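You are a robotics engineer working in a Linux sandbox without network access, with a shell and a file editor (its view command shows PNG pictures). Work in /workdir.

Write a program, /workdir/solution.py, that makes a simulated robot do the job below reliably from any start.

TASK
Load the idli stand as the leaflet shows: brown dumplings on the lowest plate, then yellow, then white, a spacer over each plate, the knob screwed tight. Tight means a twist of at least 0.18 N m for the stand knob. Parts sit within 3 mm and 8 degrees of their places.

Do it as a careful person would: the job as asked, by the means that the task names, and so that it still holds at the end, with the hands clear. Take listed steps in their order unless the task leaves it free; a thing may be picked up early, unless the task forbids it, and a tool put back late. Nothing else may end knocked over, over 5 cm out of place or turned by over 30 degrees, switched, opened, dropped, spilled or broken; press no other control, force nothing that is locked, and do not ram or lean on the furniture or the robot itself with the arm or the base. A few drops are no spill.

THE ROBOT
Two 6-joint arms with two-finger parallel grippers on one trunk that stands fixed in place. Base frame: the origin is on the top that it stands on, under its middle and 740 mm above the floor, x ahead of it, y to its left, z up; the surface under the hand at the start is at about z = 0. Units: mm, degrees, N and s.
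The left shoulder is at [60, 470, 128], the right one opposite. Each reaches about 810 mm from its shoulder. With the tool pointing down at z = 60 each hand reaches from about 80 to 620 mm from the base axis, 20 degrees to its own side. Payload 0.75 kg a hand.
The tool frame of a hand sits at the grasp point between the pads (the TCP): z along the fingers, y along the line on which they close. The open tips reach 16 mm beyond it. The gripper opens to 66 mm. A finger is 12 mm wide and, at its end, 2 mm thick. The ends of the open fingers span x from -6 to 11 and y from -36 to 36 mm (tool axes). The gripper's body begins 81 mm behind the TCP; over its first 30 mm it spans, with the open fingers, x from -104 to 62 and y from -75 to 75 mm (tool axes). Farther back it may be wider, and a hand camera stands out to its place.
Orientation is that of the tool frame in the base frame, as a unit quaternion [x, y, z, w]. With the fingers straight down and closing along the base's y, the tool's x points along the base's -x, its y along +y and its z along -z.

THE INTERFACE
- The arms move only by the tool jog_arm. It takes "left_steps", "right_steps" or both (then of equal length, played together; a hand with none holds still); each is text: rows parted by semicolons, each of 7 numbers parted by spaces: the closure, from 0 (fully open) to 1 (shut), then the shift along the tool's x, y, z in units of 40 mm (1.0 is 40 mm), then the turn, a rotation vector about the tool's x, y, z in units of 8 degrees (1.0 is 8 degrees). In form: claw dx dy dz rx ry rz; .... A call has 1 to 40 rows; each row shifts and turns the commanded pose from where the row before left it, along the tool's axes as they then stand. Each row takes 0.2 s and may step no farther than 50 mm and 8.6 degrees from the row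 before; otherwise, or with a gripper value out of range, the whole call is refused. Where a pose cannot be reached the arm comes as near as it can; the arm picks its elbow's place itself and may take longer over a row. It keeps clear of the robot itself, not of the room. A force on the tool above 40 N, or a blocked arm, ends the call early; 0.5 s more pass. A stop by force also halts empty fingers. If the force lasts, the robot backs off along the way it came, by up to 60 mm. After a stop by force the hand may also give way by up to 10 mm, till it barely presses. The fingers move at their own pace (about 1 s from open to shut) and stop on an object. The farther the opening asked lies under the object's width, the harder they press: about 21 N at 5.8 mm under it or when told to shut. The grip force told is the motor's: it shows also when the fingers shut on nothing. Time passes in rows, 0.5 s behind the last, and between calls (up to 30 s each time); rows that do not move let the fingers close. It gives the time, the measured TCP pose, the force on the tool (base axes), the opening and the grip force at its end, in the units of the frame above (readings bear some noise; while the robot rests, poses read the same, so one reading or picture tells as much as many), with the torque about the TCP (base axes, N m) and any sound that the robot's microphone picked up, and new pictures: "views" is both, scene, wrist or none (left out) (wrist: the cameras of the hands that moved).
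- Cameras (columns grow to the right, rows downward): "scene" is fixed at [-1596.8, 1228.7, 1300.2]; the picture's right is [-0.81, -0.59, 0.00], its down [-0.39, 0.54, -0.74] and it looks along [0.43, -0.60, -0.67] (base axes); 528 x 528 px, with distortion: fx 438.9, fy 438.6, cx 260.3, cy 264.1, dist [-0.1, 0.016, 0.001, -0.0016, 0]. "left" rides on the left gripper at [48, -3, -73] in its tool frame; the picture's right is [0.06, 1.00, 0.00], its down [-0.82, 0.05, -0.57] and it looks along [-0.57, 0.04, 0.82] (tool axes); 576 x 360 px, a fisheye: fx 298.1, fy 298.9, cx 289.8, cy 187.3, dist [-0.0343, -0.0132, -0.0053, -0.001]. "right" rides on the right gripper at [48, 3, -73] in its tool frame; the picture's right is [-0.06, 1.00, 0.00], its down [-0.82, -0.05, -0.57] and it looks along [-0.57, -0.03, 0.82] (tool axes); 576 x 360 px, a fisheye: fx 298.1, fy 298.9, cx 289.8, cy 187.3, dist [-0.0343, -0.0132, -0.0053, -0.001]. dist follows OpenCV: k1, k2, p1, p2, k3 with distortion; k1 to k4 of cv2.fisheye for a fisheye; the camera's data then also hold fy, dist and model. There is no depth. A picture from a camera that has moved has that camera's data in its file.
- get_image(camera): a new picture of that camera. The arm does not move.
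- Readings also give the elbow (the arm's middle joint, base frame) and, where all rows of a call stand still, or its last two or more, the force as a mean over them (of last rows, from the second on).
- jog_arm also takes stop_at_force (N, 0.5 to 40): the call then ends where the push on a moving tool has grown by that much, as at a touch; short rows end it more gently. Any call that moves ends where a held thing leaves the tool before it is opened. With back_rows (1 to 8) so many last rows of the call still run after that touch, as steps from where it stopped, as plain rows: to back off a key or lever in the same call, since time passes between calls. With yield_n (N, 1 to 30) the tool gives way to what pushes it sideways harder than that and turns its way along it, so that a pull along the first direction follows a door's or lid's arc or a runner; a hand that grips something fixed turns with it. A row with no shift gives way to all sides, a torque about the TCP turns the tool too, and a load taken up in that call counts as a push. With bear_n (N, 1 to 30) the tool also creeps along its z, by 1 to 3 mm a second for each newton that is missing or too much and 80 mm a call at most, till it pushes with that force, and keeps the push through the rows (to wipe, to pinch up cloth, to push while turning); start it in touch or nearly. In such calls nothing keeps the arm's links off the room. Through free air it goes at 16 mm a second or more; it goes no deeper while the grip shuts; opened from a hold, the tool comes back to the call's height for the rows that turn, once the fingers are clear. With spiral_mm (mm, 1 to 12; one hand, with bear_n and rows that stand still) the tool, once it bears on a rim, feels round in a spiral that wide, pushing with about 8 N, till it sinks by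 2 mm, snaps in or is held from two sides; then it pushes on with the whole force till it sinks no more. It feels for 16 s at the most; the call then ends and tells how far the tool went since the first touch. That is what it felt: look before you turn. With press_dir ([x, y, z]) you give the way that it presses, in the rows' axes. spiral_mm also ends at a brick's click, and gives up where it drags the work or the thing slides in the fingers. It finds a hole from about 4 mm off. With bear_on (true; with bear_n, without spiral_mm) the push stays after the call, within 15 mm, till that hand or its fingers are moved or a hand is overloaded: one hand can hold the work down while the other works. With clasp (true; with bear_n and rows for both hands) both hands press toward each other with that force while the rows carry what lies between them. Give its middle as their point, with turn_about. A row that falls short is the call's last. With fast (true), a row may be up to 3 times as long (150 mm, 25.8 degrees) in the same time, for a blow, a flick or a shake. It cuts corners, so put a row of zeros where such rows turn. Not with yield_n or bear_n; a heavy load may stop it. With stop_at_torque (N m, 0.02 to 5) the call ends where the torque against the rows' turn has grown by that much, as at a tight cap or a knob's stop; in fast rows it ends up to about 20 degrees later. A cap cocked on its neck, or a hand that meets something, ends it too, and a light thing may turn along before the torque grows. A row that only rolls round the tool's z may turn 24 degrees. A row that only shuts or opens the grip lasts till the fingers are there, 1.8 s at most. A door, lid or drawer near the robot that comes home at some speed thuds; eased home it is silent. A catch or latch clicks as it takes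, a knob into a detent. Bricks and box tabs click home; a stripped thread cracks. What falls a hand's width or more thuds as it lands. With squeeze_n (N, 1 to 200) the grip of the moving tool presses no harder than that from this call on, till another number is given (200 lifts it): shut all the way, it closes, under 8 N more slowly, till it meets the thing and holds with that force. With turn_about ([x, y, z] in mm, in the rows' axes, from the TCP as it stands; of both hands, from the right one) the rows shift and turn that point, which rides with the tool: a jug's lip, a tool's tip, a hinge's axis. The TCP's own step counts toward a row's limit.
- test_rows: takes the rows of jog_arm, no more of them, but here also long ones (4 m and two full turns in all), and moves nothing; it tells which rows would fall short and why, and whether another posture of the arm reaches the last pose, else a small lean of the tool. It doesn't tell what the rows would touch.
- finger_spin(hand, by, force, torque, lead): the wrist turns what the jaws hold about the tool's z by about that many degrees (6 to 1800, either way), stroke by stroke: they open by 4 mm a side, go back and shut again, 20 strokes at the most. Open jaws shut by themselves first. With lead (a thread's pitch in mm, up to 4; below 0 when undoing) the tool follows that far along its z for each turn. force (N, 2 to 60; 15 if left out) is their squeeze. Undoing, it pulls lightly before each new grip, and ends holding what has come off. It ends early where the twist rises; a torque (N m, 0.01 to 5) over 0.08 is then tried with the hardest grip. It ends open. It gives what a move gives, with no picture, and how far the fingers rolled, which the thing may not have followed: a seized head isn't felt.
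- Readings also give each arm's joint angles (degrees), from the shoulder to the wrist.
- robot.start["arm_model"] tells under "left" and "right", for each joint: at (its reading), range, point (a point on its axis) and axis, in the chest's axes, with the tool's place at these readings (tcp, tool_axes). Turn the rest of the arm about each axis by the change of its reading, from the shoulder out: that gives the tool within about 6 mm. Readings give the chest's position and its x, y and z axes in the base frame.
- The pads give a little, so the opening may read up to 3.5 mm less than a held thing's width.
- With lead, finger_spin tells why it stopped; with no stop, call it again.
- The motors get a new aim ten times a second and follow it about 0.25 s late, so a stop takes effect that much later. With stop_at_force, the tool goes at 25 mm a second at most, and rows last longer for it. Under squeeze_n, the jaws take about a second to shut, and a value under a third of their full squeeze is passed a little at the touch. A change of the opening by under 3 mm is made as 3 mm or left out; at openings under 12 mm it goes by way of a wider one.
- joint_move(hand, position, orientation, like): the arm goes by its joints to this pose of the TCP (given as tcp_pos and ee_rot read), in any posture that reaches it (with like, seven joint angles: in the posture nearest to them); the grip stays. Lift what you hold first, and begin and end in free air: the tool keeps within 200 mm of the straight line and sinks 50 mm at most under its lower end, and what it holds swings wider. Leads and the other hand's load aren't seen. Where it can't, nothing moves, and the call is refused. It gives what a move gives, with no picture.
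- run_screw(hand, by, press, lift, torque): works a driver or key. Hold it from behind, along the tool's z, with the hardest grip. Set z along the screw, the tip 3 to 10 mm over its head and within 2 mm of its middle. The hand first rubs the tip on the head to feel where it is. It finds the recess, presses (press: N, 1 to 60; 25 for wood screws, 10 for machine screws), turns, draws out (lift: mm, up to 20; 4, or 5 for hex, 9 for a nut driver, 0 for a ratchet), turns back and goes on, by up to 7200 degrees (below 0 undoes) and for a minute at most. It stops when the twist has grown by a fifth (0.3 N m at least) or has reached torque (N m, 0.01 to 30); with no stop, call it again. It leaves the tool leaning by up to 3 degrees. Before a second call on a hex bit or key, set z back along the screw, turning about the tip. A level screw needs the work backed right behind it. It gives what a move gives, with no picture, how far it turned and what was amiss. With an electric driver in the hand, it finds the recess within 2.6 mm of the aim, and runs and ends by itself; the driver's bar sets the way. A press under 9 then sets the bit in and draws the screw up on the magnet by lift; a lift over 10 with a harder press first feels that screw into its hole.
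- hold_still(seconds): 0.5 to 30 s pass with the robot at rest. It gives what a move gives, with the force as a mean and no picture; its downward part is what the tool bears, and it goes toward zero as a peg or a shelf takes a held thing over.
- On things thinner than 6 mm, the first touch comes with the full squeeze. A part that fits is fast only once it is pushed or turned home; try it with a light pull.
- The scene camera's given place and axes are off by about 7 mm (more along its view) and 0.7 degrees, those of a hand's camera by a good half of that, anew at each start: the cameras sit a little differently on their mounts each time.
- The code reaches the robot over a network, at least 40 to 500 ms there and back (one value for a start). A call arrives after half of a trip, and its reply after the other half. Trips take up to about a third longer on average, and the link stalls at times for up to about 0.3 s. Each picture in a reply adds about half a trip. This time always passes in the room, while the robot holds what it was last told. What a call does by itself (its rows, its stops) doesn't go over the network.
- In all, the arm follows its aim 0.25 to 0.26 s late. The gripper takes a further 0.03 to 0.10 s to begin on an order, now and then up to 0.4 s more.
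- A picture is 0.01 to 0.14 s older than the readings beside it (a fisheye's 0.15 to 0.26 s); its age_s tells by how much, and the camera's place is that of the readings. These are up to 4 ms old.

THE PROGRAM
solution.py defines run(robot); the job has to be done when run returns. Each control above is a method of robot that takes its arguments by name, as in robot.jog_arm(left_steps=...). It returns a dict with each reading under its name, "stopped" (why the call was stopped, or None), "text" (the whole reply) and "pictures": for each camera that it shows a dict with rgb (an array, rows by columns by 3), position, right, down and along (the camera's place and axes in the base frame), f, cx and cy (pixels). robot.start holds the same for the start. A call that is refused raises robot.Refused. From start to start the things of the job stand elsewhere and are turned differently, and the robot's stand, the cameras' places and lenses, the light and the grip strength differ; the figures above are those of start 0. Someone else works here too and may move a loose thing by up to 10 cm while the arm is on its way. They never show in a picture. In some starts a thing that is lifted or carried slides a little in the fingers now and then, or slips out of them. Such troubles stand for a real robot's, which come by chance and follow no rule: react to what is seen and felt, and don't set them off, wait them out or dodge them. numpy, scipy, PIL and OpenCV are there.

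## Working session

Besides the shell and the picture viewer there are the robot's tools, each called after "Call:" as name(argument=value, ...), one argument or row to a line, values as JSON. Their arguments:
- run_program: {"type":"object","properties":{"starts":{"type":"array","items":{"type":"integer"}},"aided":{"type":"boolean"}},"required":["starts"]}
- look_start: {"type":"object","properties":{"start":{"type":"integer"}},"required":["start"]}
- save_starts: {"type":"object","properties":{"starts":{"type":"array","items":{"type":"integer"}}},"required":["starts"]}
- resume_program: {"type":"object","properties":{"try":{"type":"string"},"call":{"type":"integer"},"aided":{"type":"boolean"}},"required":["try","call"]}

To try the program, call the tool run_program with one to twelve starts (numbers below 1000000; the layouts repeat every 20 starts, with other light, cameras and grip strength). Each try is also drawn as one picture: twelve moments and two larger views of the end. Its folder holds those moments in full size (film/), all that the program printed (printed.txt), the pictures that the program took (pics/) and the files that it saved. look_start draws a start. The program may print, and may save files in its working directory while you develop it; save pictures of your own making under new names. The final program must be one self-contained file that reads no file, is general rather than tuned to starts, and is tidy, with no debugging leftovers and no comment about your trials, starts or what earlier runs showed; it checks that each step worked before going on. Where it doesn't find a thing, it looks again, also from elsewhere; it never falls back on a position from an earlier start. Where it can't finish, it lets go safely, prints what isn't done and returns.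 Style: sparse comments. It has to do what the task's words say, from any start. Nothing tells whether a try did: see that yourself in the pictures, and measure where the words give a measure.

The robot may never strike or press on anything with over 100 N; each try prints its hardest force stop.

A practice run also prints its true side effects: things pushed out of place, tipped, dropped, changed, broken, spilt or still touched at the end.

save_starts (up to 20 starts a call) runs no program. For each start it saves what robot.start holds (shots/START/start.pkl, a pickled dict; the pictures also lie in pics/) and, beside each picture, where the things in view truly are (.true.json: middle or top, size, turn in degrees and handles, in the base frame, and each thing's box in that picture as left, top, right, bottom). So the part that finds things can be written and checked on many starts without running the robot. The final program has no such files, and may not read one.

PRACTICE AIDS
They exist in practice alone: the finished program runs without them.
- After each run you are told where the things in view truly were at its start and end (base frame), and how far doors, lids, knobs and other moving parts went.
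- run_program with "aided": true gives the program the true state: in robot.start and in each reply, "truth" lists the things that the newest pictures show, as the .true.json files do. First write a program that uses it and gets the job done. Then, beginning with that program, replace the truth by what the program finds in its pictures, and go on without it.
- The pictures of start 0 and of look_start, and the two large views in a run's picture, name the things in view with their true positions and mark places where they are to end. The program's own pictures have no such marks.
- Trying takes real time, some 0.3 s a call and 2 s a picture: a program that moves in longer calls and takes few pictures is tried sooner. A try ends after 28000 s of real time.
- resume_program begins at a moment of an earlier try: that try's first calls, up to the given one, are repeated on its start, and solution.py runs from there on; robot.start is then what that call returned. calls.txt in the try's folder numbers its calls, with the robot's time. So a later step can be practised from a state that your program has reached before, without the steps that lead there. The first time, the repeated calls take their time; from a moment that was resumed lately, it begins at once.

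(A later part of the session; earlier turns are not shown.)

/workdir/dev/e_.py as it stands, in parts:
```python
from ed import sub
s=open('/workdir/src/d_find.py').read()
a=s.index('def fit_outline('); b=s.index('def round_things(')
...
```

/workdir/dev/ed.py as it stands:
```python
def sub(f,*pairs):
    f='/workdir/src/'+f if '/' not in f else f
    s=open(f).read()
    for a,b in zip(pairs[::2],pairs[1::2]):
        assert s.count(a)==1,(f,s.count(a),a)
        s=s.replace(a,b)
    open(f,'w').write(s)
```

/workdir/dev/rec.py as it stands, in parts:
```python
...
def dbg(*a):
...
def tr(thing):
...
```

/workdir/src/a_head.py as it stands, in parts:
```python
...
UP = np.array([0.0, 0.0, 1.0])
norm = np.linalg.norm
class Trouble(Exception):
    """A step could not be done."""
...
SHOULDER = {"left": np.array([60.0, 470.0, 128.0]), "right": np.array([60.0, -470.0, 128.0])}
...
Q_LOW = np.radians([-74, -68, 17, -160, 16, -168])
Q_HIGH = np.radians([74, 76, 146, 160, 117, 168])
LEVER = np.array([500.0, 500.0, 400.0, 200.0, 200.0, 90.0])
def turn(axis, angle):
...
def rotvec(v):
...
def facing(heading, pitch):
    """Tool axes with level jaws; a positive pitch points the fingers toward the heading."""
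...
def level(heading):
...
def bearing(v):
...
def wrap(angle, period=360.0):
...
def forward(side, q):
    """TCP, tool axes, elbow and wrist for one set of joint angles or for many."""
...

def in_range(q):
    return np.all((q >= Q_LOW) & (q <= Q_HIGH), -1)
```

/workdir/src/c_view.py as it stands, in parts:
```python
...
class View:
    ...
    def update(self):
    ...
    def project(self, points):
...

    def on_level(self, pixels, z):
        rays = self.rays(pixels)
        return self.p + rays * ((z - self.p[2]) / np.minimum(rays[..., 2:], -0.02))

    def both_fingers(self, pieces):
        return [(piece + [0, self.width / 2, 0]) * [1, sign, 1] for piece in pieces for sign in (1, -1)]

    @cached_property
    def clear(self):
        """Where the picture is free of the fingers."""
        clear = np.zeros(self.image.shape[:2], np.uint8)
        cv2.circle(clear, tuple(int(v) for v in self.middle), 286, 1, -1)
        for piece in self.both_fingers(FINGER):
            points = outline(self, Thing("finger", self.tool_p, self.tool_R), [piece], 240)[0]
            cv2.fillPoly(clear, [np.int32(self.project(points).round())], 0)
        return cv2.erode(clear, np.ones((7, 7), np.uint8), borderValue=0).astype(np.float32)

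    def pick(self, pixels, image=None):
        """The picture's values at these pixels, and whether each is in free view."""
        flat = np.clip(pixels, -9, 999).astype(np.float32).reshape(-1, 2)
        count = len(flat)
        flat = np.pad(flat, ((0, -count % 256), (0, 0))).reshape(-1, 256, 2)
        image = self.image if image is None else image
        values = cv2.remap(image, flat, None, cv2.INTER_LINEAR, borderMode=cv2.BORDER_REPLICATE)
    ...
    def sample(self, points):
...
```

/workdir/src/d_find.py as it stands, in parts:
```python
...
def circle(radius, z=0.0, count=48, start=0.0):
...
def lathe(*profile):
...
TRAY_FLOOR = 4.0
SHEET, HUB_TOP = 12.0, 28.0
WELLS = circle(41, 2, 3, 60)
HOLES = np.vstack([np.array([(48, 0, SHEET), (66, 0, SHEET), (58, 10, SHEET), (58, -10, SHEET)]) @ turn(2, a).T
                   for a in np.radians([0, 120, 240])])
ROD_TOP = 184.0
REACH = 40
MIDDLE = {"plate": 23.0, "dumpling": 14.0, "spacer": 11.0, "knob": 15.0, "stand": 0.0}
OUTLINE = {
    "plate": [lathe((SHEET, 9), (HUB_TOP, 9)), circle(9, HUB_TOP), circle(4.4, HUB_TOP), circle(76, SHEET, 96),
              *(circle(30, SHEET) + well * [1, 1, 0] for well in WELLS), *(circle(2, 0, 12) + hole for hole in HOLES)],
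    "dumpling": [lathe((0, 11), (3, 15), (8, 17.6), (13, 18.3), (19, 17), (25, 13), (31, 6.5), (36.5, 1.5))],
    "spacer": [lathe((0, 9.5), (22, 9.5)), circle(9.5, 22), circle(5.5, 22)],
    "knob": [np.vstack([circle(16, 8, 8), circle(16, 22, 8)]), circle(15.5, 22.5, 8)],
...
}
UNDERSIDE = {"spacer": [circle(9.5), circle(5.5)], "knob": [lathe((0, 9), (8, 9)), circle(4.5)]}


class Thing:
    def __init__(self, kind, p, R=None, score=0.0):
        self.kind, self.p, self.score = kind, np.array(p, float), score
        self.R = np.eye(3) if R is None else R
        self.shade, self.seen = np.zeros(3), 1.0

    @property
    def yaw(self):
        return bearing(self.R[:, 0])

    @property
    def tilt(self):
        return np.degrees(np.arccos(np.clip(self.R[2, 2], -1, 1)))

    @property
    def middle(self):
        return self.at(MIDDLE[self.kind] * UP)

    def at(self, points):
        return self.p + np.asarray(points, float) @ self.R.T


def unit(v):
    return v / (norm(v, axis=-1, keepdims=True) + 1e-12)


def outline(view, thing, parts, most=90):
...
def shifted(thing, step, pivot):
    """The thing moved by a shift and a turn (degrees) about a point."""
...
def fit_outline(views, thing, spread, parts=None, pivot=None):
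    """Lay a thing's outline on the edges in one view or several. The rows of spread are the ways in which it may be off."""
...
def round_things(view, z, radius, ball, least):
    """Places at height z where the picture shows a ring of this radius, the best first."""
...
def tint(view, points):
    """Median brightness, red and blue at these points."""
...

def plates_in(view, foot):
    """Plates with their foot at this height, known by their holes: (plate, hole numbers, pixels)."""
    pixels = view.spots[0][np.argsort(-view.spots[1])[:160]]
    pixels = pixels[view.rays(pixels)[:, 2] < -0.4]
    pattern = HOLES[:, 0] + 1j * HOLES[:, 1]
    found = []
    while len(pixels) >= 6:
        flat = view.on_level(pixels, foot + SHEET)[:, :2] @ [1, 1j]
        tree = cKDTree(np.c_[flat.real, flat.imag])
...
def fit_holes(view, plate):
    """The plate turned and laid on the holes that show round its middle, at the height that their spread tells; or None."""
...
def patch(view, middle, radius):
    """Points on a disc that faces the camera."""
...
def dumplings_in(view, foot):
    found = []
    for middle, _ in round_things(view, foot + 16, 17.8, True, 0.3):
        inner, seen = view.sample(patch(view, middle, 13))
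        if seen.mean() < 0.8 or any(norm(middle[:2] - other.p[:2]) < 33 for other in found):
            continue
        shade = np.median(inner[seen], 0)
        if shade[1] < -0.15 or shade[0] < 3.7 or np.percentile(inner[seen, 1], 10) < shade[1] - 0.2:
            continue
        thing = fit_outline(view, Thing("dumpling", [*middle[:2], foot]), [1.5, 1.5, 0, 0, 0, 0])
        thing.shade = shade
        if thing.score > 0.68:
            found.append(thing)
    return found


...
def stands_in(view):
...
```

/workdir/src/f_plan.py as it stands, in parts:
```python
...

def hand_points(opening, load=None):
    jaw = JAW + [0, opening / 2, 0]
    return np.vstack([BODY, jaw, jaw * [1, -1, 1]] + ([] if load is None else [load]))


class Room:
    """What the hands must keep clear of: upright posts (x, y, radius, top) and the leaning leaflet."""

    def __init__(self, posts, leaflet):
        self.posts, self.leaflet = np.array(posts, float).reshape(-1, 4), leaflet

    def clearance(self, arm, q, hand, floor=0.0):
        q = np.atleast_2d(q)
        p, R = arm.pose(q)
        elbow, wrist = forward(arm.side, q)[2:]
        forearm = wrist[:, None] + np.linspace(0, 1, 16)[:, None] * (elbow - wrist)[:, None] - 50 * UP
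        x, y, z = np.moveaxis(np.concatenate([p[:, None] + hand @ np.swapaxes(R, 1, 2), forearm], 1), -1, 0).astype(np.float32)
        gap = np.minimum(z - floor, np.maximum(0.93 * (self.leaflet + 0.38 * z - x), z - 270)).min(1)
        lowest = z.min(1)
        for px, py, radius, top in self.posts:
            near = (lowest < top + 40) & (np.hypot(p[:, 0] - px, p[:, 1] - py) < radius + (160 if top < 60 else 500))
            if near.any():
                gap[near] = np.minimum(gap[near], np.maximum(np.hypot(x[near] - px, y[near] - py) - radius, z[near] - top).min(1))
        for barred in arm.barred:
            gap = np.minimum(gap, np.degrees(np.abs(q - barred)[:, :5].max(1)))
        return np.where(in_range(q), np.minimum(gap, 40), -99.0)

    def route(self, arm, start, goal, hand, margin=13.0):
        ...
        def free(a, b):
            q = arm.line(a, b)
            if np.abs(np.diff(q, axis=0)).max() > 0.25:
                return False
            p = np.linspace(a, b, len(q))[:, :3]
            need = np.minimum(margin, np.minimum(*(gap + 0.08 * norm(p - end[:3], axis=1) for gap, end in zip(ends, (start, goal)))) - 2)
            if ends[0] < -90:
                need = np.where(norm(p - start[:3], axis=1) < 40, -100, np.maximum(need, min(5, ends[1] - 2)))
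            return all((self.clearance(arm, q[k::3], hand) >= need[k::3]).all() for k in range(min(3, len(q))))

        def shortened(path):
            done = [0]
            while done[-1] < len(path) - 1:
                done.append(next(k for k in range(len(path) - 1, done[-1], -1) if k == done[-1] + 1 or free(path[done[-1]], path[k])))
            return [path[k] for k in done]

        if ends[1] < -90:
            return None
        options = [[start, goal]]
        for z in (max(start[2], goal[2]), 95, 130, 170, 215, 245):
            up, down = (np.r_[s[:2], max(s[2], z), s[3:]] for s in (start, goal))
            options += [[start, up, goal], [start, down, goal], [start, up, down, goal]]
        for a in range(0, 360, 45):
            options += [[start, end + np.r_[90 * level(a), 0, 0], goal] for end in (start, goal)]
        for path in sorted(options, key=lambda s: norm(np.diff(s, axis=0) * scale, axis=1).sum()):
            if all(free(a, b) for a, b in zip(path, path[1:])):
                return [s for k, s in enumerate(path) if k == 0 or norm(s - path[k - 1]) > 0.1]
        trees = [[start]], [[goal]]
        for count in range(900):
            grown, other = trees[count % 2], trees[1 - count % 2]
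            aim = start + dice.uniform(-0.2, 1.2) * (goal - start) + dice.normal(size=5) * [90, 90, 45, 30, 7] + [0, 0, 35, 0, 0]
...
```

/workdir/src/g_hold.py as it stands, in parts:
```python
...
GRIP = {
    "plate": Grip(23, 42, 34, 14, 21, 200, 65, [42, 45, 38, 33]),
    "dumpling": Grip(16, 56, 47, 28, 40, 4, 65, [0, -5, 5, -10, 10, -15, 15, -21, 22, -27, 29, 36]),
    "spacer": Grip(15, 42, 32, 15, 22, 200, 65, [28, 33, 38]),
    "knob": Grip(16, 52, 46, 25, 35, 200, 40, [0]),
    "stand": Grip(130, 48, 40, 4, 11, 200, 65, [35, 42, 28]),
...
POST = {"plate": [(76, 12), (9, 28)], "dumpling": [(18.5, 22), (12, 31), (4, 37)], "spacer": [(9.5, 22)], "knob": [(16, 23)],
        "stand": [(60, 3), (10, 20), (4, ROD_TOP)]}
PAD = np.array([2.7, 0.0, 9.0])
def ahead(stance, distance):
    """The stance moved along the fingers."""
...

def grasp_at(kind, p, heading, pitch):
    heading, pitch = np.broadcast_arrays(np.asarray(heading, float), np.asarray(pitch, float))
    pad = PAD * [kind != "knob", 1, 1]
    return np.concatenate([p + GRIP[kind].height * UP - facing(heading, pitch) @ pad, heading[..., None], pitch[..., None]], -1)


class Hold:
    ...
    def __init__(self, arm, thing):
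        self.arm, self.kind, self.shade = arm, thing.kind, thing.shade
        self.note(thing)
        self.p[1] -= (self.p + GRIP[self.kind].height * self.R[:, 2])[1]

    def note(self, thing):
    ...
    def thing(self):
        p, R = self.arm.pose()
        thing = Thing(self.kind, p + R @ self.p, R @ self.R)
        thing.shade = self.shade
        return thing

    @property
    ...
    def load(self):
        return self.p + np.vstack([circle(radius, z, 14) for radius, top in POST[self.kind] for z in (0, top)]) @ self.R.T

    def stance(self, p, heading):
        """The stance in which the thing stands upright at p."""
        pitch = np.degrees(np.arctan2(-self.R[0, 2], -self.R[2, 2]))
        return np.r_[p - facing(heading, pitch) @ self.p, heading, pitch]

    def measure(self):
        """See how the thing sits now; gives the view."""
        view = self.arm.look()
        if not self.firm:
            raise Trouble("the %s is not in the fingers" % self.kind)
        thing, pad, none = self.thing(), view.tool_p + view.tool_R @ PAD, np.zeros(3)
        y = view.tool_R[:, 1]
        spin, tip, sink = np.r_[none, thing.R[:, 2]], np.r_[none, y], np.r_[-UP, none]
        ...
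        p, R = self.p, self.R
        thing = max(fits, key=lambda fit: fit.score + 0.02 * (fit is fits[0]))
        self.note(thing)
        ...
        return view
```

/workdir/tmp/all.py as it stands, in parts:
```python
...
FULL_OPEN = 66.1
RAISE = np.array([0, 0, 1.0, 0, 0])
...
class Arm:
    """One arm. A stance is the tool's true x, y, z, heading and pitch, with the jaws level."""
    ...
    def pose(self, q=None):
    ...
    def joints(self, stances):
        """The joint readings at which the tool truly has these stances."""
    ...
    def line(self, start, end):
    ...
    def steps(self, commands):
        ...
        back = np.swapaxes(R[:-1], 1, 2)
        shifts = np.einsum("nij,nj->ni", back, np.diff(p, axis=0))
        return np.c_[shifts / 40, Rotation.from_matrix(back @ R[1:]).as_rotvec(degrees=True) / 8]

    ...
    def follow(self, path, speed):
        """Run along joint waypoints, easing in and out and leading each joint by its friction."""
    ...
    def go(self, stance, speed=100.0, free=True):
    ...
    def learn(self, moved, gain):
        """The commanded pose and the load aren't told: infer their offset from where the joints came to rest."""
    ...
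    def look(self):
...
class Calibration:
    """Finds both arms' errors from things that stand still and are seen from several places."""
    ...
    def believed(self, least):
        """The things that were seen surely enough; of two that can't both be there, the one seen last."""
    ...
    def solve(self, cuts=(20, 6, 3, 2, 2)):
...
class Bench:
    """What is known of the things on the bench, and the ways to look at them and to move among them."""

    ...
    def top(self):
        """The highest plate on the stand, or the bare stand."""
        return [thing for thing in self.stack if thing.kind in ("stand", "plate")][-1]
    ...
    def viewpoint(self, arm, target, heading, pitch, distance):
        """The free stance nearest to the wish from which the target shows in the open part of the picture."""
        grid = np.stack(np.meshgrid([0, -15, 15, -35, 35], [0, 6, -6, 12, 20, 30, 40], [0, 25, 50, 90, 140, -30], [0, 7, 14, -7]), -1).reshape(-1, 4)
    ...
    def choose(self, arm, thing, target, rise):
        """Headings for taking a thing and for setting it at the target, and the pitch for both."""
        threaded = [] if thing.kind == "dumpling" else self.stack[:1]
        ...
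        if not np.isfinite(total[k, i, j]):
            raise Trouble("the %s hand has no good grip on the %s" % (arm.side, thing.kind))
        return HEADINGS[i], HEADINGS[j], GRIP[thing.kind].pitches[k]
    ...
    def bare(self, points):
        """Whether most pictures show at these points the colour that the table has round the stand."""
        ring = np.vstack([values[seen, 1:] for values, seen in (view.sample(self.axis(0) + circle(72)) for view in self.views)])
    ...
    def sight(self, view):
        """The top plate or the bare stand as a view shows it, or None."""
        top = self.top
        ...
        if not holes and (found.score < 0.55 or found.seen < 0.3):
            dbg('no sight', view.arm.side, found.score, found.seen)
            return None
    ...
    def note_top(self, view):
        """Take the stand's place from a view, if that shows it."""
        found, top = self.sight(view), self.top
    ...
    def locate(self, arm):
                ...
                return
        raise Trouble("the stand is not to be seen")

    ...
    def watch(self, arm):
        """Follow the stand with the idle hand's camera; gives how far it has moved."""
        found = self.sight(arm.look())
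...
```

```bash
cd /workdir && cp -r src src_ctx4 && cd dev && cat > e6.py <<'E'
from ed import sub
sub('a_head.py',
'''def in_range(q):
    return np.all((q >= Q_LOW) & (q <= Q_HIGH), -1)

''','''def joint_room(q):
    """Degrees left to the nearest joint limit."""
    return np.degrees(np.minimum(q - Q_LOW, Q_HIGH - q).min(-1))
''',
'[74, 76, 146, 160, 117, 168]','[74, 76, 145, 160, 117, 168]')

sub('d_find.py',
'''UNDERSIDE = {"spacer": [circle(9.5), circle(5.5)], "knob": [lathe((0, 9), (8, 9)), circle(4.5)]}
''','''UNDERSIDE = {"spacer": [circle(9.5), circle(5.5)], "knob": [lathe((0, 9), (8, 9)), circle(4.5)]}
# The small things: the radius of a ball like each, how plain its ring has to be, and the tilts at which it lies if it falls.
Small = namedtuple("Small", "radius ring tilts")
SMALL = {"dumpling": Small(17.8, 0.58, [128]), "spacer": Small(11.5, 0.42, [90]), "knob": Small(14.5, 0.5, [90, 180])}
''',
'''        self.shade, self.seen = np.zeros(3), 1.0
''','''        self.shade, self.seen = np.zeros(3), 1.0
        self.doubtful, self.troubles = False, 0
''',
'''    @property
    def middle(self):
        return self.at(MIDDLE[self.kind] * UP)
''','''    @property
    def lying(self):
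        return self.tilt > 35

    @property
    def lean(self):
        """The bearing toward which a fallen thing has tipped."""
        return bearing(self.R @ level(67.5)) - 90

    @property
    def middle(self):
        return self.at(MIDDLE[self.kind] * UP)

    @property
    def floor(self):
        """The height of its lowest point."""
        if self.kind not in SMALL:
            return self.p[2]
        return self.at(np.vstack(OUTLINE[self.kind] + UNDERSIDE.get(self.kind, [])))[:, 2].min()
''',
'''        shade = np.median(inner[seen], 0)
        if shade[1] < -0.15 or shade[0] < 3.7 or np.percentile(inner[seen, 1], 10) < shade[1] - 0.2:
''','''        shade = np.median(inner[seen], 0)
        if not coloured_like("dumpling", shade) or np.percentile(inner[seen, 1], 10) < shade[1] - 0.2:
''',
'''def plates_in(view, foot):''','''def coloured_like(kind, shade):
    bright, red, blue = shade
    if kind == "dumpling":
        return red > -0.13 and bright > 3.7
    if kind == "spacer":
        return red > -0.1 and blue < -0.35
    return abs(red) < 0.25 and abs(blue) < 0.3 and (kind != "knob" or bright < 4.7)


def plates_in(view, foot):''')
open('/workdir/src/d_find.py','a').write('''

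def suspects(view, kind, floor):
    """What may be things of this kind on this level, upright or fallen."""
    if kind == "plate":
        return [found[0] for found in plates_in(view, floor)]
    if kind == "stand":
        return stands_in(view)
    radius, ring, _ = SMALL[kind]
    return [Thing(kind, middle - MIDDLE[kind] * UP) for middle, _ in round_things(view, floor + radius, radius, True, ring)
            if coloured_like(kind, tint(view, patch(view, middle, 0.7 * radius)))]


def pleats(view, dumpling):
    """How well the fine lines in a picture run along the pleats of a dumpling in this pose."""
    points = dumpling.at(PLEATS)
    here, on = points[:-48], points[48:]
    along = unit(view.project(on) - view.project(here))
    ways, seen = view.pick(view.project(here), view.line_ways)
    agree = ways[:, 0] * (along[:, 1]**2 - along[:, 0]**2) - ways[:, 1] * 2 * along[:, 0] * along[:, 1]
    face = (unit(here - dumpling.middle) * unit(view.p - here)).sum(1)
    return (agree * seen * np.maximum(face - 0.45, 0)) @ norm(PLEATS[:-48, :2], axis=1) / 300


def small_pose(views, thing):
    """How a small thing stands or lies, by its outline in several views and a dumpling's pleats."""
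    kind, (radius, _, tilts) = thing.kind, SMALL[thing.kind]
    ball = lathe(*[(MIDDLE[kind] + radius * np.sin(a), radius * np.cos(a)) for a in np.linspace(-1.5, 1.5, 13)])
    middle = fit_outline(views, thing, [3, 3, 4, 0, 0, 0], [ball]).middle
    fits = []
    for tilt, lean in [(0, 0), (0, 22.5)] + [(tilt, lean) for tilt in tilts for lean in range(0, 360, 24)]:
        R = turn(2, np.radians(lean)) @ turn(1, np.radians(tilt)) @ turn(2, np.radians(22.5))
        fits.append(fit_outline(views, Thing(kind, middle - MIDDLE[kind] * R[:, 2], R), [1.5, 1.5, 1.5, 0, 0, 7], pivot=middle))
    found = max(fits, key=lambda fit: fit.score + (kind == "dumpling" and np.mean([pleats(view, fit) for view in views])))
    found.shade = np.nanmedian([tint(view, patch(view, found.middle, 0.7 * radius)) for view in views], 0)
    return found if found.score > 0.55 and coloured_like(kind, found.shade) else None


def plate_pose(views, plate):
    """How a plate lies, by its holes in the view that shows most of them."""
    seen = [(view, *found) for view in views for found in plates_in(view, plate.p[2]) if norm(found[0].p - plate.p) < 35]
    if not seen:
        return None
    view, plate, numbers, pixels = max(seen, key=lambda found: len(found[2]))
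    step = least_squares(lambda step: (view.project(shifted(plate, step, plate.p).at(HOLES[numbers])) - pixels).ravel(),
                         np.zeros(6), loss="soft_l1", f_scale=0.5).x
    return shifted(plate, step, plate.p)
''')
sub('d_find.py','''# The small things:''','''PLEATS = lathe((6, 17), (10, 18.2), (14, 18.3), (18, 17.3), (22, 15.3), (26, 12), (30, 7.6), (33, 4.6))
# The small things:''')
sub('c_view.py','''    @cached_property
    def spots(self):''','''    @cached_property
    def line_ways(self):
        smooth = cv2.GaussianBlur(self.image[..., 0], (0, 0), 1.1)
        xx, yy, xy = (cv2.Sobel(smooth, -1, i, j) / 4 for i, j in ((2, 0), (0, 2), (1, 1)))
        tensor = cv2.GaussianBlur(cv2.merge([(xx - yy) * (xx + yy), 2 * xy * (xx + yy), xx * xx + yy * yy + 2 * xy * xy]), (0, 0), 1.5)
        return tensor[..., :2] / (tensor[..., 2:] + 0.004**2)

    @cached_property
    def spots(self):''')

sub('f_plan.py',
'''class Room:
    """What the hands must keep clear of: upright posts (x, y, radius, top) and the leaning leaflet."""

    def __init__(self, posts, leaflet):
        self.posts, self.leaflet = np.array(posts, float).reshape(-1, 4), leaflet
''','''def balls(arm, q):
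    """Middles of the balls that cover the hand and the forearm."""
    p, R, elbow, wrist = forward(arm.side, np.atleast_2d(q))
    forearm = wrist[:, None] + np.linspace(0, 1, 7)[:, None] * (elbow - wrist)[:, None]
    return np.concatenate([p[:, None] + HAND_BALLS @ np.swapaxes(R, 1, 2), forearm], 1)


class Room:
    """What a hand must keep clear of: upright posts (x, y, radius, top), the leaning leaflet and the other arm."""

    def __init__(self, posts, leaflet, other):
        self.posts, self.leaflet = np.array(posts, float).reshape(-1, 4), leaflet
        self.other = balls(other, other.q)
''',
'''

def hand_points(''','''HAND_BALLS = np.array([(0, 0, -10), (0, 0, -90), (-70, 0, -125), (0, 0, -160)], float)
BALL_RADII = np.array([48, 82, 48, 58] + [50] * 7)


def hand_points(''',
'''        gap = np.minimum(z - floor, np.maximum(0.93 * (self.leaflet + 0.38 * z - x), z - 270)).min(1)
''','''        leaflet = np.maximum(0.93 * (self.leaflet + 0.38 * z - x), np.maximum(z - 270, np.abs(y) - 330))
        apart = norm(balls(arm, q)[:, :, None] - self.other, axis=-1) - BALL_RADII - BALL_RADII[:, None]
        gap = np.min([(z - floor).min(1), leaflet.min(1), apart.min((1, 2)), 8 * joint_room(q) + 11], 0)
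''',
'''        return np.where(in_range(q), np.minimum(gap, 40), -99.0)
''','''        return np.minimum(gap, 40)
''',
'''            if ends[0] < -90:
                need = np.where(norm(p - start[:3], axis=1) < 40, -100, np.maximum(need, min(5, ends[1] - 2)))
''','''            need = np.maximum(need, np.minimum(ends[0] - 2 + 0.5 * norm(p - start[:3], axis=1), min(3, ends[1] - 2)))
''',
'''        if ends[1] < -90:''','''        if ends[1] < -2:''',
'''            options += [[start, up, goal], [start, down, goal], [start, up, down, goal]]
''','''            options += [[start, up, goal], [start, down, goal], [start, up, down, goal], [start, up * PLUMB, down * PLUMB, goal]]
''',
'''HAND_BALLS =''','''PLUMB = np.array([1, 1, 1, 1, 0])
HAND_BALLS =''')

sub('g_hold.py',
'''def grasp_at(kind, p, heading, pitch):
    heading, pitch = np.broadcast_arrays(np.asarray(heading, float), np.asarray(pitch, float))
    pad = PAD * [kind != "knob", 1, 1]
    return np.concatenate([p + GRIP[kind].height * UP - facing(heading, pitch) @ pad, heading[..., None], pitch[..., None]], -1)
''','''def grasp_at(thing, heading, pitch):
    heading, pitch = np.broadcast_arrays(np.asarray(heading, float), np.asarray(pitch, float))
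    point = thing.middle if thing.lying else thing.at(GRIP[thing.kind].height * UP)
    point[2] = max(point[2], thing.floor + 11)
    pad = PAD * [thing.kind != "knob", 1, 1]
    return np.concatenate([point - facing(heading, pitch) @ pad, heading[..., None], pitch[..., None]], -1)


def posts_of(thing):
    if thing.lying or thing.doubtful and thing.kind in SMALL:
        return [(*thing.middle[:2], 19, thing.middle[2] + 20)]
    return [(*thing.p[:2], radius, thing.p[2] + top) for radius, top in POST[thing.kind]]
''',
'''        self.arm, self.kind, self.shade = arm, thing.kind, thing.shade
        self.note(thing)
        self.p[1] -= (self.p + GRIP[self.kind].height * self.R[:, 2])[1]
''','''        self.arm, self.kind, self.taken = arm, thing.kind, thing
        self.note(thing)
        pad = self.p + GRIP[self.kind].height * self.R[:, 2]
        if self.kind != "dumpling":
            self.R = rotvec(np.cross(self.R[:, 2], unit(self.R[:, 2] * [1, 0, 1]))) @ self.R
        self.p = pad * [1, 0, 1] - GRIP[self.kind].height * self.R[:, 2]
''',
'''        thing = Thing(self.kind, p + R @ self.p, R @ self.R)
        thing.shade = self.shade
        return thing
''','''        return Thing(self.kind, p + R @ self.p, R @ self.R)
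''',
'''        return self.p + np.vstack([circle(radius, z, 14) for radius, top in POST[self.kind] for z in (0, top)]) @ self.R.T
''','''        return self.p + np.vstack([circle(radius, z, 14) for radius, top in POST[self.kind] for z in (0, top)]) @ self.R.T

    def resting(self, place, heading, pitch):
        """The stance in which the thing rests on a place, whichever way up this pitch brings it."""
        R = facing(heading, pitch)
        thing = Thing(self.kind, R @ self.p, R @ self.R)
        return np.r_[place - [*thing.middle[:2], thing.floor], heading, pitch]
''',
'''fit.score + 0.02 * (fit is fits[0]))''','''fit.score + (0.05 if self.kind == "dumpling" else 0.02) * (fit is fits[0]))''')
E
python3 e6.py && cat > ../src/h_scene.py <<'E'


# ---------------------------------------------------------------- the bench

ROBOT = [(0, 0, 58, 100), (0, 0, 28, 900), *((x, y, 75, 190) for x, y, _ in SHOULDER.values())]
PARK = {"left": np.array([250.0, 330, 250, -35, 0]), "right": np.array([250.0, -330, 250, 35, 0])}
SEEN_BY = {"left": ("finger", "plate", "stand"), "right": ("finger", "plate", "stand", "dumpling", "spacer", "knob")}
NEEDED = {"stand": 1, "plate": 3, "brown": 3, "yellow": 3, "white": 3, "spacer": 3, "knob": 1}
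SHADES = {"brown": np.array([4.62, 0.25, -0.22]), "yellow": np.array([4.93, 0.21, -0.84]), "white": np.array([5.32, 0.03, -0.11])}
HEADINGS = np.arange(-220.0, 221.0, 5.0)


def best(values):
    return np.unravel_index(values.argmax(), values.shape)


class Bench:
    """What is known of the things on the bench, and the ways to look at them and to move among them."""

    def __init__(self, robot):
        self.robot = robot
        self.left, self.right = Arm(robot, "left"), Arm(robot, "right")
        self.loose, self.stack, self.views, self.places, self.dismissed = [], [], [], [], []
        self.hints, self.leaflet, self.cast, self.bias = {}, 465.0, np.zeros(3), None
        self.dice = np.random.default_rng(2)

    def all(self, kind):
        return [thing for thing in self.loose if thing.kind == kind]

    def name(self, thing):
        """A dumpling's colour, or the kind of another thing."""
        if thing.kind != "dumpling":
            return thing.kind
        return min(SHADES, key=lambda name: norm((SHADES[name] + self.cast - thing.shade) * [0.25, 1, 0.6]))

    def surplus(self, name):
        return sum(self.name(thing) == name for thing in self.loose + self.stack) - NEEDED[name]

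    @property
    def top(self):
        """The highest plate on the stand, or the bare stand."""
        return [thing for thing in self.stack if thing.kind in ("stand", "plate")][-1]

    @property
    def filling(self):
        """The dumplings in the highest plate's wells."""
        return [thing for thing in self.stack[self.stack.index(self.top):] if thing.kind == "dumpling"]

    def axis(self, z):
        return np.r_[self.stack[0].p[:2], z]

    def off_axis(self, p):
        return norm(p - self.axis(p[2])) if self.stack else np.inf

    def other(self, arm):
        return self.left if arm is self.right else self.right

    def arm_for(self, kind):
        return self.left if kind == "plate" else self.right

    def forget(self, thing):
        self.hints[thing.kind] = thing.p.copy()
        for things in (self.loose, self.stack):
            if thing in things:
                things.remove(thing)

    def doubt(self, thing, reason):
        """Mark a thing for a close look and break off the step."""
        self.forget(thing)
        self.loose.append(thing)
        thing.doubtful, thing.troubles = True, thing.troubles + 1
        raise Trouble("the %s %s" % (thing.kind, reason))

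    # Moving

    def room(self, arm, without=()):
        posts = [post for thing in self.loose + self.stack if thing not in without for post in posts_of(thing)]
        if not self.stack and not self.all("stand") and not self.right.hold:
            posts.append((340, -30, 190, ROD_TOP))
        return Room(posts + ROBOT, self.leaflet, self.other(arm))

    def travel(self, arm, goal, opening=None):
        """Go to a stance by a free way; the fingers close before it, or open after it."""
        if opening is not None and arm.width > opening + 2:
            arm.grip(opening)
        room, hand = self.room(arm), hand_points(arm.width, arm.hold.load if arm.hold else None)
        route = room.route(arm, arm.stance(), np.array(goal, float), hand)
        if route is None:
            raise Trouble("there is no free way for the %s hand" % arm.side)
        dbg('route', arm.side, len(route), np.array(goal))
        for start, end in zip(route, route[1:]):
            gap = room.clearance(arm, arm.line(start, end), hand).min()
            arm.go(end, np.clip(7 * gap, 80, 150 if arm.hold else 200))
        if opening is not None and arm.width < opening - 2:
            arm.grip(opening)

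    def viewpoint(self, arm, target, heading, pitch, distance):
        """The free stance nearest to the wish from which the target shows in the open part of the picture."""
        changes = [0, -15, 15, -35, 35], [0, 6, -6, 12, 20, 30, 40], [0, 25, 50, 90, 140, -30, -70], [0, 7, 14, -7]
        grid = np.stack(np.meshgrid(*changes), -1).reshape(-1, 4)
        grid = grid[np.argsort(np.abs(grid) @ [1 / 15, 1 / 6, 1 / 25, 1 / 8])]
        heading += bearing(target - SHOULDER[arm.side])
        headings, pitches, distances, slants = (grid + [heading, pitch, distance, 21]).T
        offsets = distances[:, None] * turn(1, np.radians(-slants))[..., 2] + [48, 0, -73]
        stances = np.c_[target - np.einsum("nij,nj->ni", facing(headings, pitches), offsets), headings, pitches]
        room, hand = self.room(arm), hand_points(FULL_OPEN)
        for stance in stances[(joint_room(arm.joints(stances)) > 1.5) & (stances[:, 2] > target[2] + 75)]:
            if room.clearance(arm, arm.joints(stance), hand)[0] > 22:
                return stance
        raise Trouble("there is no place for the %s hand to look from" % arm.side)

    def look_at(self, arm, target, heading, pitch, distance):
        """A view of the target, or None. The heading counts from the line between the shoulder and the target."""
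        try:
            self.travel(arm, self.viewpoint(arm, np.array(target, float), heading, pitch, distance), FULL_OPEN)
        except Trouble:
            dbg('no view', arm.side, np.array(target), heading, pitch, distance)
            return None
        return arm.look()

    def merits(self, arm, thing, without, rise, pitches=None):
        """How well each pitch and heading suits a grip on a thing that is also to be raised."""
        grip = GRIP[thing.kind]
        pitches = np.array(grip.pitches if pitches is None else pitches)
        grasps = grasp_at(thing, HEADINGS, pitches[:, None]).reshape(-1, 5)
        raised = grasps + rise * RAISE
        if rise > 60:
            grasps[:, 2] = np.maximum(grasps[:, 2], ROD_TOP - 100)
        q = arm.joints(np.array([grasps, ahead(grasps, -grip.approach), raised]))
        fit = (joint_room(q) > 0).all(0) & (np.abs(np.diff(q, axis=0)) < 1.3).all((0, 2)) & (np.abs(grasps[:, 3] - np.degrees(q[0, :, 0])) < 175)
        room = self.room(arm, without)
        room.posts = room.posts[(norm(room.posts[:, :2] - thing.p[:2], axis=1) < 360) & (room.posts[:, 3] > thing.floor + 11)]
        merit = np.full(len(grasps), -np.inf)
        if fit.any():
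            gap = np.min([room.clearance(arm, angles[fit], hand_points(grip.wide - 6), floor=-10) for angles in q], 0)
            swing, _, bend, twist, wrist, roll = np.abs(np.moveaxis(np.degrees(q[:, fit]), -1, 0))
            strain = np.maximum([swing - 64, np.abs(bend - 82) - 54, 30 - wrist], 0).sum(0) / 5 + twist / 40 + roll / 90
            merit[fit] = np.where(gap > 6, np.minimum(gap, 16) - strain.max(0), -np.inf)
        return merit.reshape(-1, len(HEADINGS)) - 0.2 * np.arange(len(pitches))[:, None]

    def choose(self, arm, thing, target, rise):
        """Headings for taking a thing and for setting it at the target, and the pitch for both."""
        take, put = (self.merits(arm, at, [thing] + self.stack[:int(self.off_axis(at.p) < 5)], height)
                     for at, height in ((thing, 45), (target, rise)))
        total = take[:, :, None] + put[:, None, :]
        twist = HEADINGS - HEADINGS[:, None]
        if thing.kind in ("plate", "stand"):
            total[:, np.abs(wrap(twist + thing.yaw - target.yaw, 120 if thing.kind == "plate" else 720)) > 2.6] = -np.inf
        k, i, j = best(total - np.abs(twist) / 120)
        dbg('choose', arm.side, thing.kind, take[k, i], put[k, j], HEADINGS[i], HEADINGS[j], GRIP[thing.kind].pitches[k])
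        if not np.isfinite(total[k, i, j]):
            raise Trouble("the %s hand has no good grip on the %s" % (arm.side, thing.kind))
        return HEADINGS[i], HEADINGS[j], GRIP[thing.kind].pitches[k]

    # Finding the loose things

    def survey(self):
        """Look over the bench from many places, which also tells the arms' errors."""
        calibration = Calibration([self.left, self.right])

        def study(arm, target, heading, pitch, distance):
            view = self.look_at(arm, target, heading, pitch, distance)
            if view:
                self.views.append(view)
                calibration.study(view, 27, SEEN_BY[arm.side])
                calibration.solve()
                self.loose = calibration.believed(1)

        for arm in (self.left, self.right):
            arm.follow(np.linspace(arm.q, arm.joints(PARK[arm.side]), 30)[1:], 200)
            arm.learn(np.abs(arm.way) > 0.9, 0.6)
        study(self.left, (270, 310, 16), 27, -20, 320)
        study(self.left, (340, 180, 16), -4, -15, 320)
        study(self.left, (330, -20, 0), 0, 5, 320)
        plates = sorted((t.p for t in self.all("plate")), key=lambda p: p[1]) or [(320, 250, 4)]
        for k, heading, pitch in ((0, -15, 30), (0, -60, -20), (1, 25, 20), (2, 75, 0), (2, -40, -25)):
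            study(self.left, plates[k % len(plates)], heading, pitch, 185)
        self.travel(self.left, PARK["left"])
        study(self.right, (290, -290, 20), -38, -20, 320)
        study(self.right, (400, -270, 20), -30, -15, 300)
        middle = np.median([t.p for t in self.all("dumpling")] or [(310, -275, 4)], 0)
        for shift, heading, pitch in (((110, -30, 0), -92, -5), ((20, 50, 0), -24, 0), ((100, 0, 0), 34, 15), ((90, -20, 0), 70, -20)):
            study(self.right, middle + shift, heading, pitch, 200)
        study(self.right, (280, 140, 0), 10, 20, 300)
        study(self.right, (330, -20, 0), 6, 5, 310)
        calibration.marks, calibration.sightings = [], []
        for view in self.views:
            view.update()
            calibration.study(view, 8, SEEN_BY[view.arm.side])
        calibration.solve()
        self.loose = calibration.believed(2)
        self.stack = self.all("stand")
        self.loose = [t for t in self.loose if t.kind != "stand"]
        self.loose = [t for t in self.loose if t.kind != "dumpling" or all(norm(t.p - k.p) > 20 for k in self.all("knob"))]
        self.leaflet = np.median([t.p[0] for t in self.all("spacer")] or [420]) + 45
        self.cast = np.median([t.shade - SHADES[self.name(t)] for t in self.all("dumpling")] or [self.cast], 0)
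        self.places = [Thing(t.kind, t.p) for t in self.loose]
        self.prune(self.views)

    def prune(self, views):
        """Where too many things of a sort are known, forget those whose places now show empty."""
        for thing in list(self.loose):
            if self.surplus(self.name(thing)) > 0:
                fits = [fit_outline(view, thing, [1.5, 1.5, 0, 0, 0, 0]) for view in views
                        if view.arm is self.arm_for(thing.kind) and norm(view.p - thing.p) < 330]
                scores = [fit.score for fit in fits if fit.seen > 0.8]
                dbg('prune', thing.kind, thing.p, np.array(scores))
                if scores and scores[-1] < 0.4:
                    self.forget(thing)

    def strangers(self, view, kind):
        """What may be things of this kind that are not known yet, on the top plate or on the bench."""
        found = []
        plates = [thing for thing in self.stack if thing.kind == "plate"]
        if plates and kind in SMALL:
            found = [t for t in suspects(view, kind, self.top.p[2] + 5) if 15 < self.off_axis(t.p) < 76]
        for thing in suspects(view, kind, TRAY_FLOOR):
            ray = (thing.middle - view.p) / (thing.middle - view.p)[2]
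            hidden = any(self.off_axis(view.p + ray * (plate.p[2] + SHEET - view.p[2])) < 76 for plate in plates)
            if not hidden and (thing.p[0] < self.leaflet or abs(thing.p[1]) > 330):
                found.append(thing)
        known = [t.middle for t in self.loose + self.stack + self.dismissed if (t.kind in SMALL) == (kind in SMALL)]
        return [t for t in found if all(norm(np.cross(p - view.p, unit(t.middle - view.p))) > 20 for p in known)]

    def examine(self, thing):
        """Look at a doubtful thing from several sides; note how it stands or lies, or forget it."""
        arm, start = self.arm_for(thing.kind), self.dice.uniform(-15, 15)
        views = [self.look_at(arm, thing.middle, start + heading, pitch, 190) for heading, pitch in ((0, -8), (-55, 12), (55, 12))]
        views = [view for view in views if view]
        found = len(views) > 1 and (plate_pose if thing.kind == "plate" else small_pose)(views, thing)
        dbg('examine', thing.kind, thing.p, len(views), *([found.p, found.floor, found.tilt, found.lean, found.score, found.shade, tr(found)] if found else []))
        others = [other for other in self.loose + self.stack if other is not thing]
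        if not found or found.floor < -8 or any(norm(found.middle - other.middle) < 12 for other in others):
            self.forget(thing)
            self.dismissed.append(thing)
            return False
        thing.p, thing.R, thing.shade, thing.doubtful = found.p, found.R, found.shade, False
        self.prune(views)
        return True

    def search(self, kind):
        """Look for a missing thing, first where it was last known and then farther round."""
        arm, self.dismissed = self.arm_for(kind), []
        usual = {"plate": (300, 250, 0), "stand": (340, -30, 0)}.get(kind, (330, -240, 0))
        hint = self.hints.get(kind, np.array(usual)) * [1, 1, 0]
        for k, spot in enumerate(hint + np.vstack([np.zeros((2, 3)), circle(110, 0, 6), circle(220, 0, 9)])):
            spot = np.r_[np.clip(spot[0], 140, self.leaflet), spot[1], self.top.p[2] if self.off_axis(spot) < 76 else 10]
            view = self.look_at(arm, spot, (-35, 40)[k % 2] + self.dice.uniform(-15, 15), -8, 270)
            for thing in self.strangers(view, kind)[:4] if view else []:
                if kind == "stand":
                    self.stack = [thing]
                    return
                self.loose.append(thing)
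                thing.doubtful = True
                if self.examine(thing):
                    return
        raise Trouble("a %s is not to be found" % kind)

    def bare(self, points):
        """Whether most pictures show at these points the colour that the table has round the stand."""
        ring = np.vstack([values[seen, 1:] for values, seen in (view.sample(self.axis(0) + circle(72)) for view in self.views)])
        samples = [view.sample(points) for view in self.views]
        votes = sum(seen * np.where(norm(values[..., 1:] - np.median(ring, 0), axis=-1) < 0.3, 1, -1) for values, seen in samples)
        return (votes > 0) | (norm(points - self.axis(0), axis=-1) < 66)

    # Keeping track of the stand

    def sight(self, view):
        """The top plate or the bare stand as a view shows it, or None."""
        top = self.top
        z, radius, part = (2, 60, OUTLINE["stand"][0]) if top.kind == "stand" else (SHEET, 76, circle(76, SHEET, 96))
        found = fit_outline(view, top, [2, 2, 0, 0, 0, 0], [part])
        if found.score < 0.7:
            for middle, _ in round_things(view, top.p[2] + z, radius, False, 0.25)[:4]:
                if norm((middle - top.p)[:2]) < 125 and abs(tint(view, middle + circle(0.75 * radius))[1]) < 0.25:
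                    other = fit_outline(view, Thing(top.kind, middle - z * UP, top.R), [2, 2, 0, 0, 0, 0], [part])
                    found = other if other.score > found.score + 0.1 else found
        holes = top.kind == "plate" and fit_holes(view, found)
        if not holes and (found.score < 0.55 or found.seen < 0.3):
            dbg('no sight', view.arm.side, found.score, found.seen)
            return None
        if top.kind == "plate":
            start = Thing("plate", [*(holes or found).p[:2], top.p[2]], turn(2, np.radians((holes or found).yaw)))
            found = fit_outline(view, start, [1, 1, 0, 1.2, 1.2, 1])
        dbg('sight', view.arm.side, top.kind, found.p - top.p, found.score, found.seen, found.yaw, holes and int(holes.score), holes and holes.p[2] - top.p[2], tr(found))
        return found

    def shift_stack(self, shift):
        for thing in self.stack:
            thing.p[:2] += shift[:2]

    def note_top(self, view):
        """Take the stand's place from a view, if that shows it."""
        found, top = self.sight(view), self.top
        if found:
            self.shift_stack(found.at(14 * UP) - self.axis(0))
            top.p, top.R = found.p, found.R
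            for dumpling in self.filling:
                dumpling.p, dumpling.R = top.at(WELLS[dumpling.well]), top.R
        return bool(found)

    def locate(self, arm):
        """Look at the stand from close by and note where it is; gives the view."""
        for heading, pitch, distance in ((0, 0, 240), (-35, 0, 320), (35, -10, 340)):
            view = self.look_at(arm, self.top.p, heading, pitch, distance)
            if view and self.note_top(view):
                return view
        if len(self.stack) == 1:
            self.forget(self.stack[0])
        raise Trouble("the stand is not to be seen")

    def stand_by(self, arm):
        """Put an idle hand out of the way, where it has the stand in view."""
        stance = self.viewpoint(arm, self.top.p, 0, 22, 480)
        if norm(stance - arm.stance()) > 25:
            self.travel(arm, stance, FULL_OPEN)

    def prepare(self, arm):
        """Locate the stand for the working hand, and note how differently the idle hand sees it; gives the close view."""
        self.stand_by(self.other(arm))
        view = self.locate(arm)
        seen = self.sight(self.other(arm).look())
        self.bias = seen.p - self.top.p if seen and norm(seen.p - self.top.p) < 15 else None
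        return view

    def watch(self, arm):
        """Follow the stand with the idle hand's camera; gives how far it has moved."""
        found = self.bias is not None and self.sight(arm.look())
        shift = found.p - self.bias - self.top.p if found else np.zeros(3)
        if norm(shift) < 3:
            return 0.0
        self.shift_stack(shift)
        return norm(shift)
E
python3 - <<'E'
import numpy as np
S={'l':(60,470),'r':(60,-470)}
for s,t,h in (('l',(270,310),-10),('l',(340,180),-50),('l',(330,-20),-60),('r',(290,-290),0),('r',(400,-270),0),('r',(430,-290),-65),('r',(340,-210),20),('r',(420,-260),65),('r',(410,-280),100),('r',(280,140),80),('r',(330,-20),65)):
    print(h-np.degrees(np.arctan2(t[1]-S[s][1],t[0]-S[s][0])))
E
```

```text
27.30394827798343
-3.994913994745815
1.1443387802834835
-38.04704253182609
-30.46554491945988
-90.94229548987167
-22.87890360333855
34.74356283647074
71.50436138175502
9.83212985021838
5.963756532073518
```

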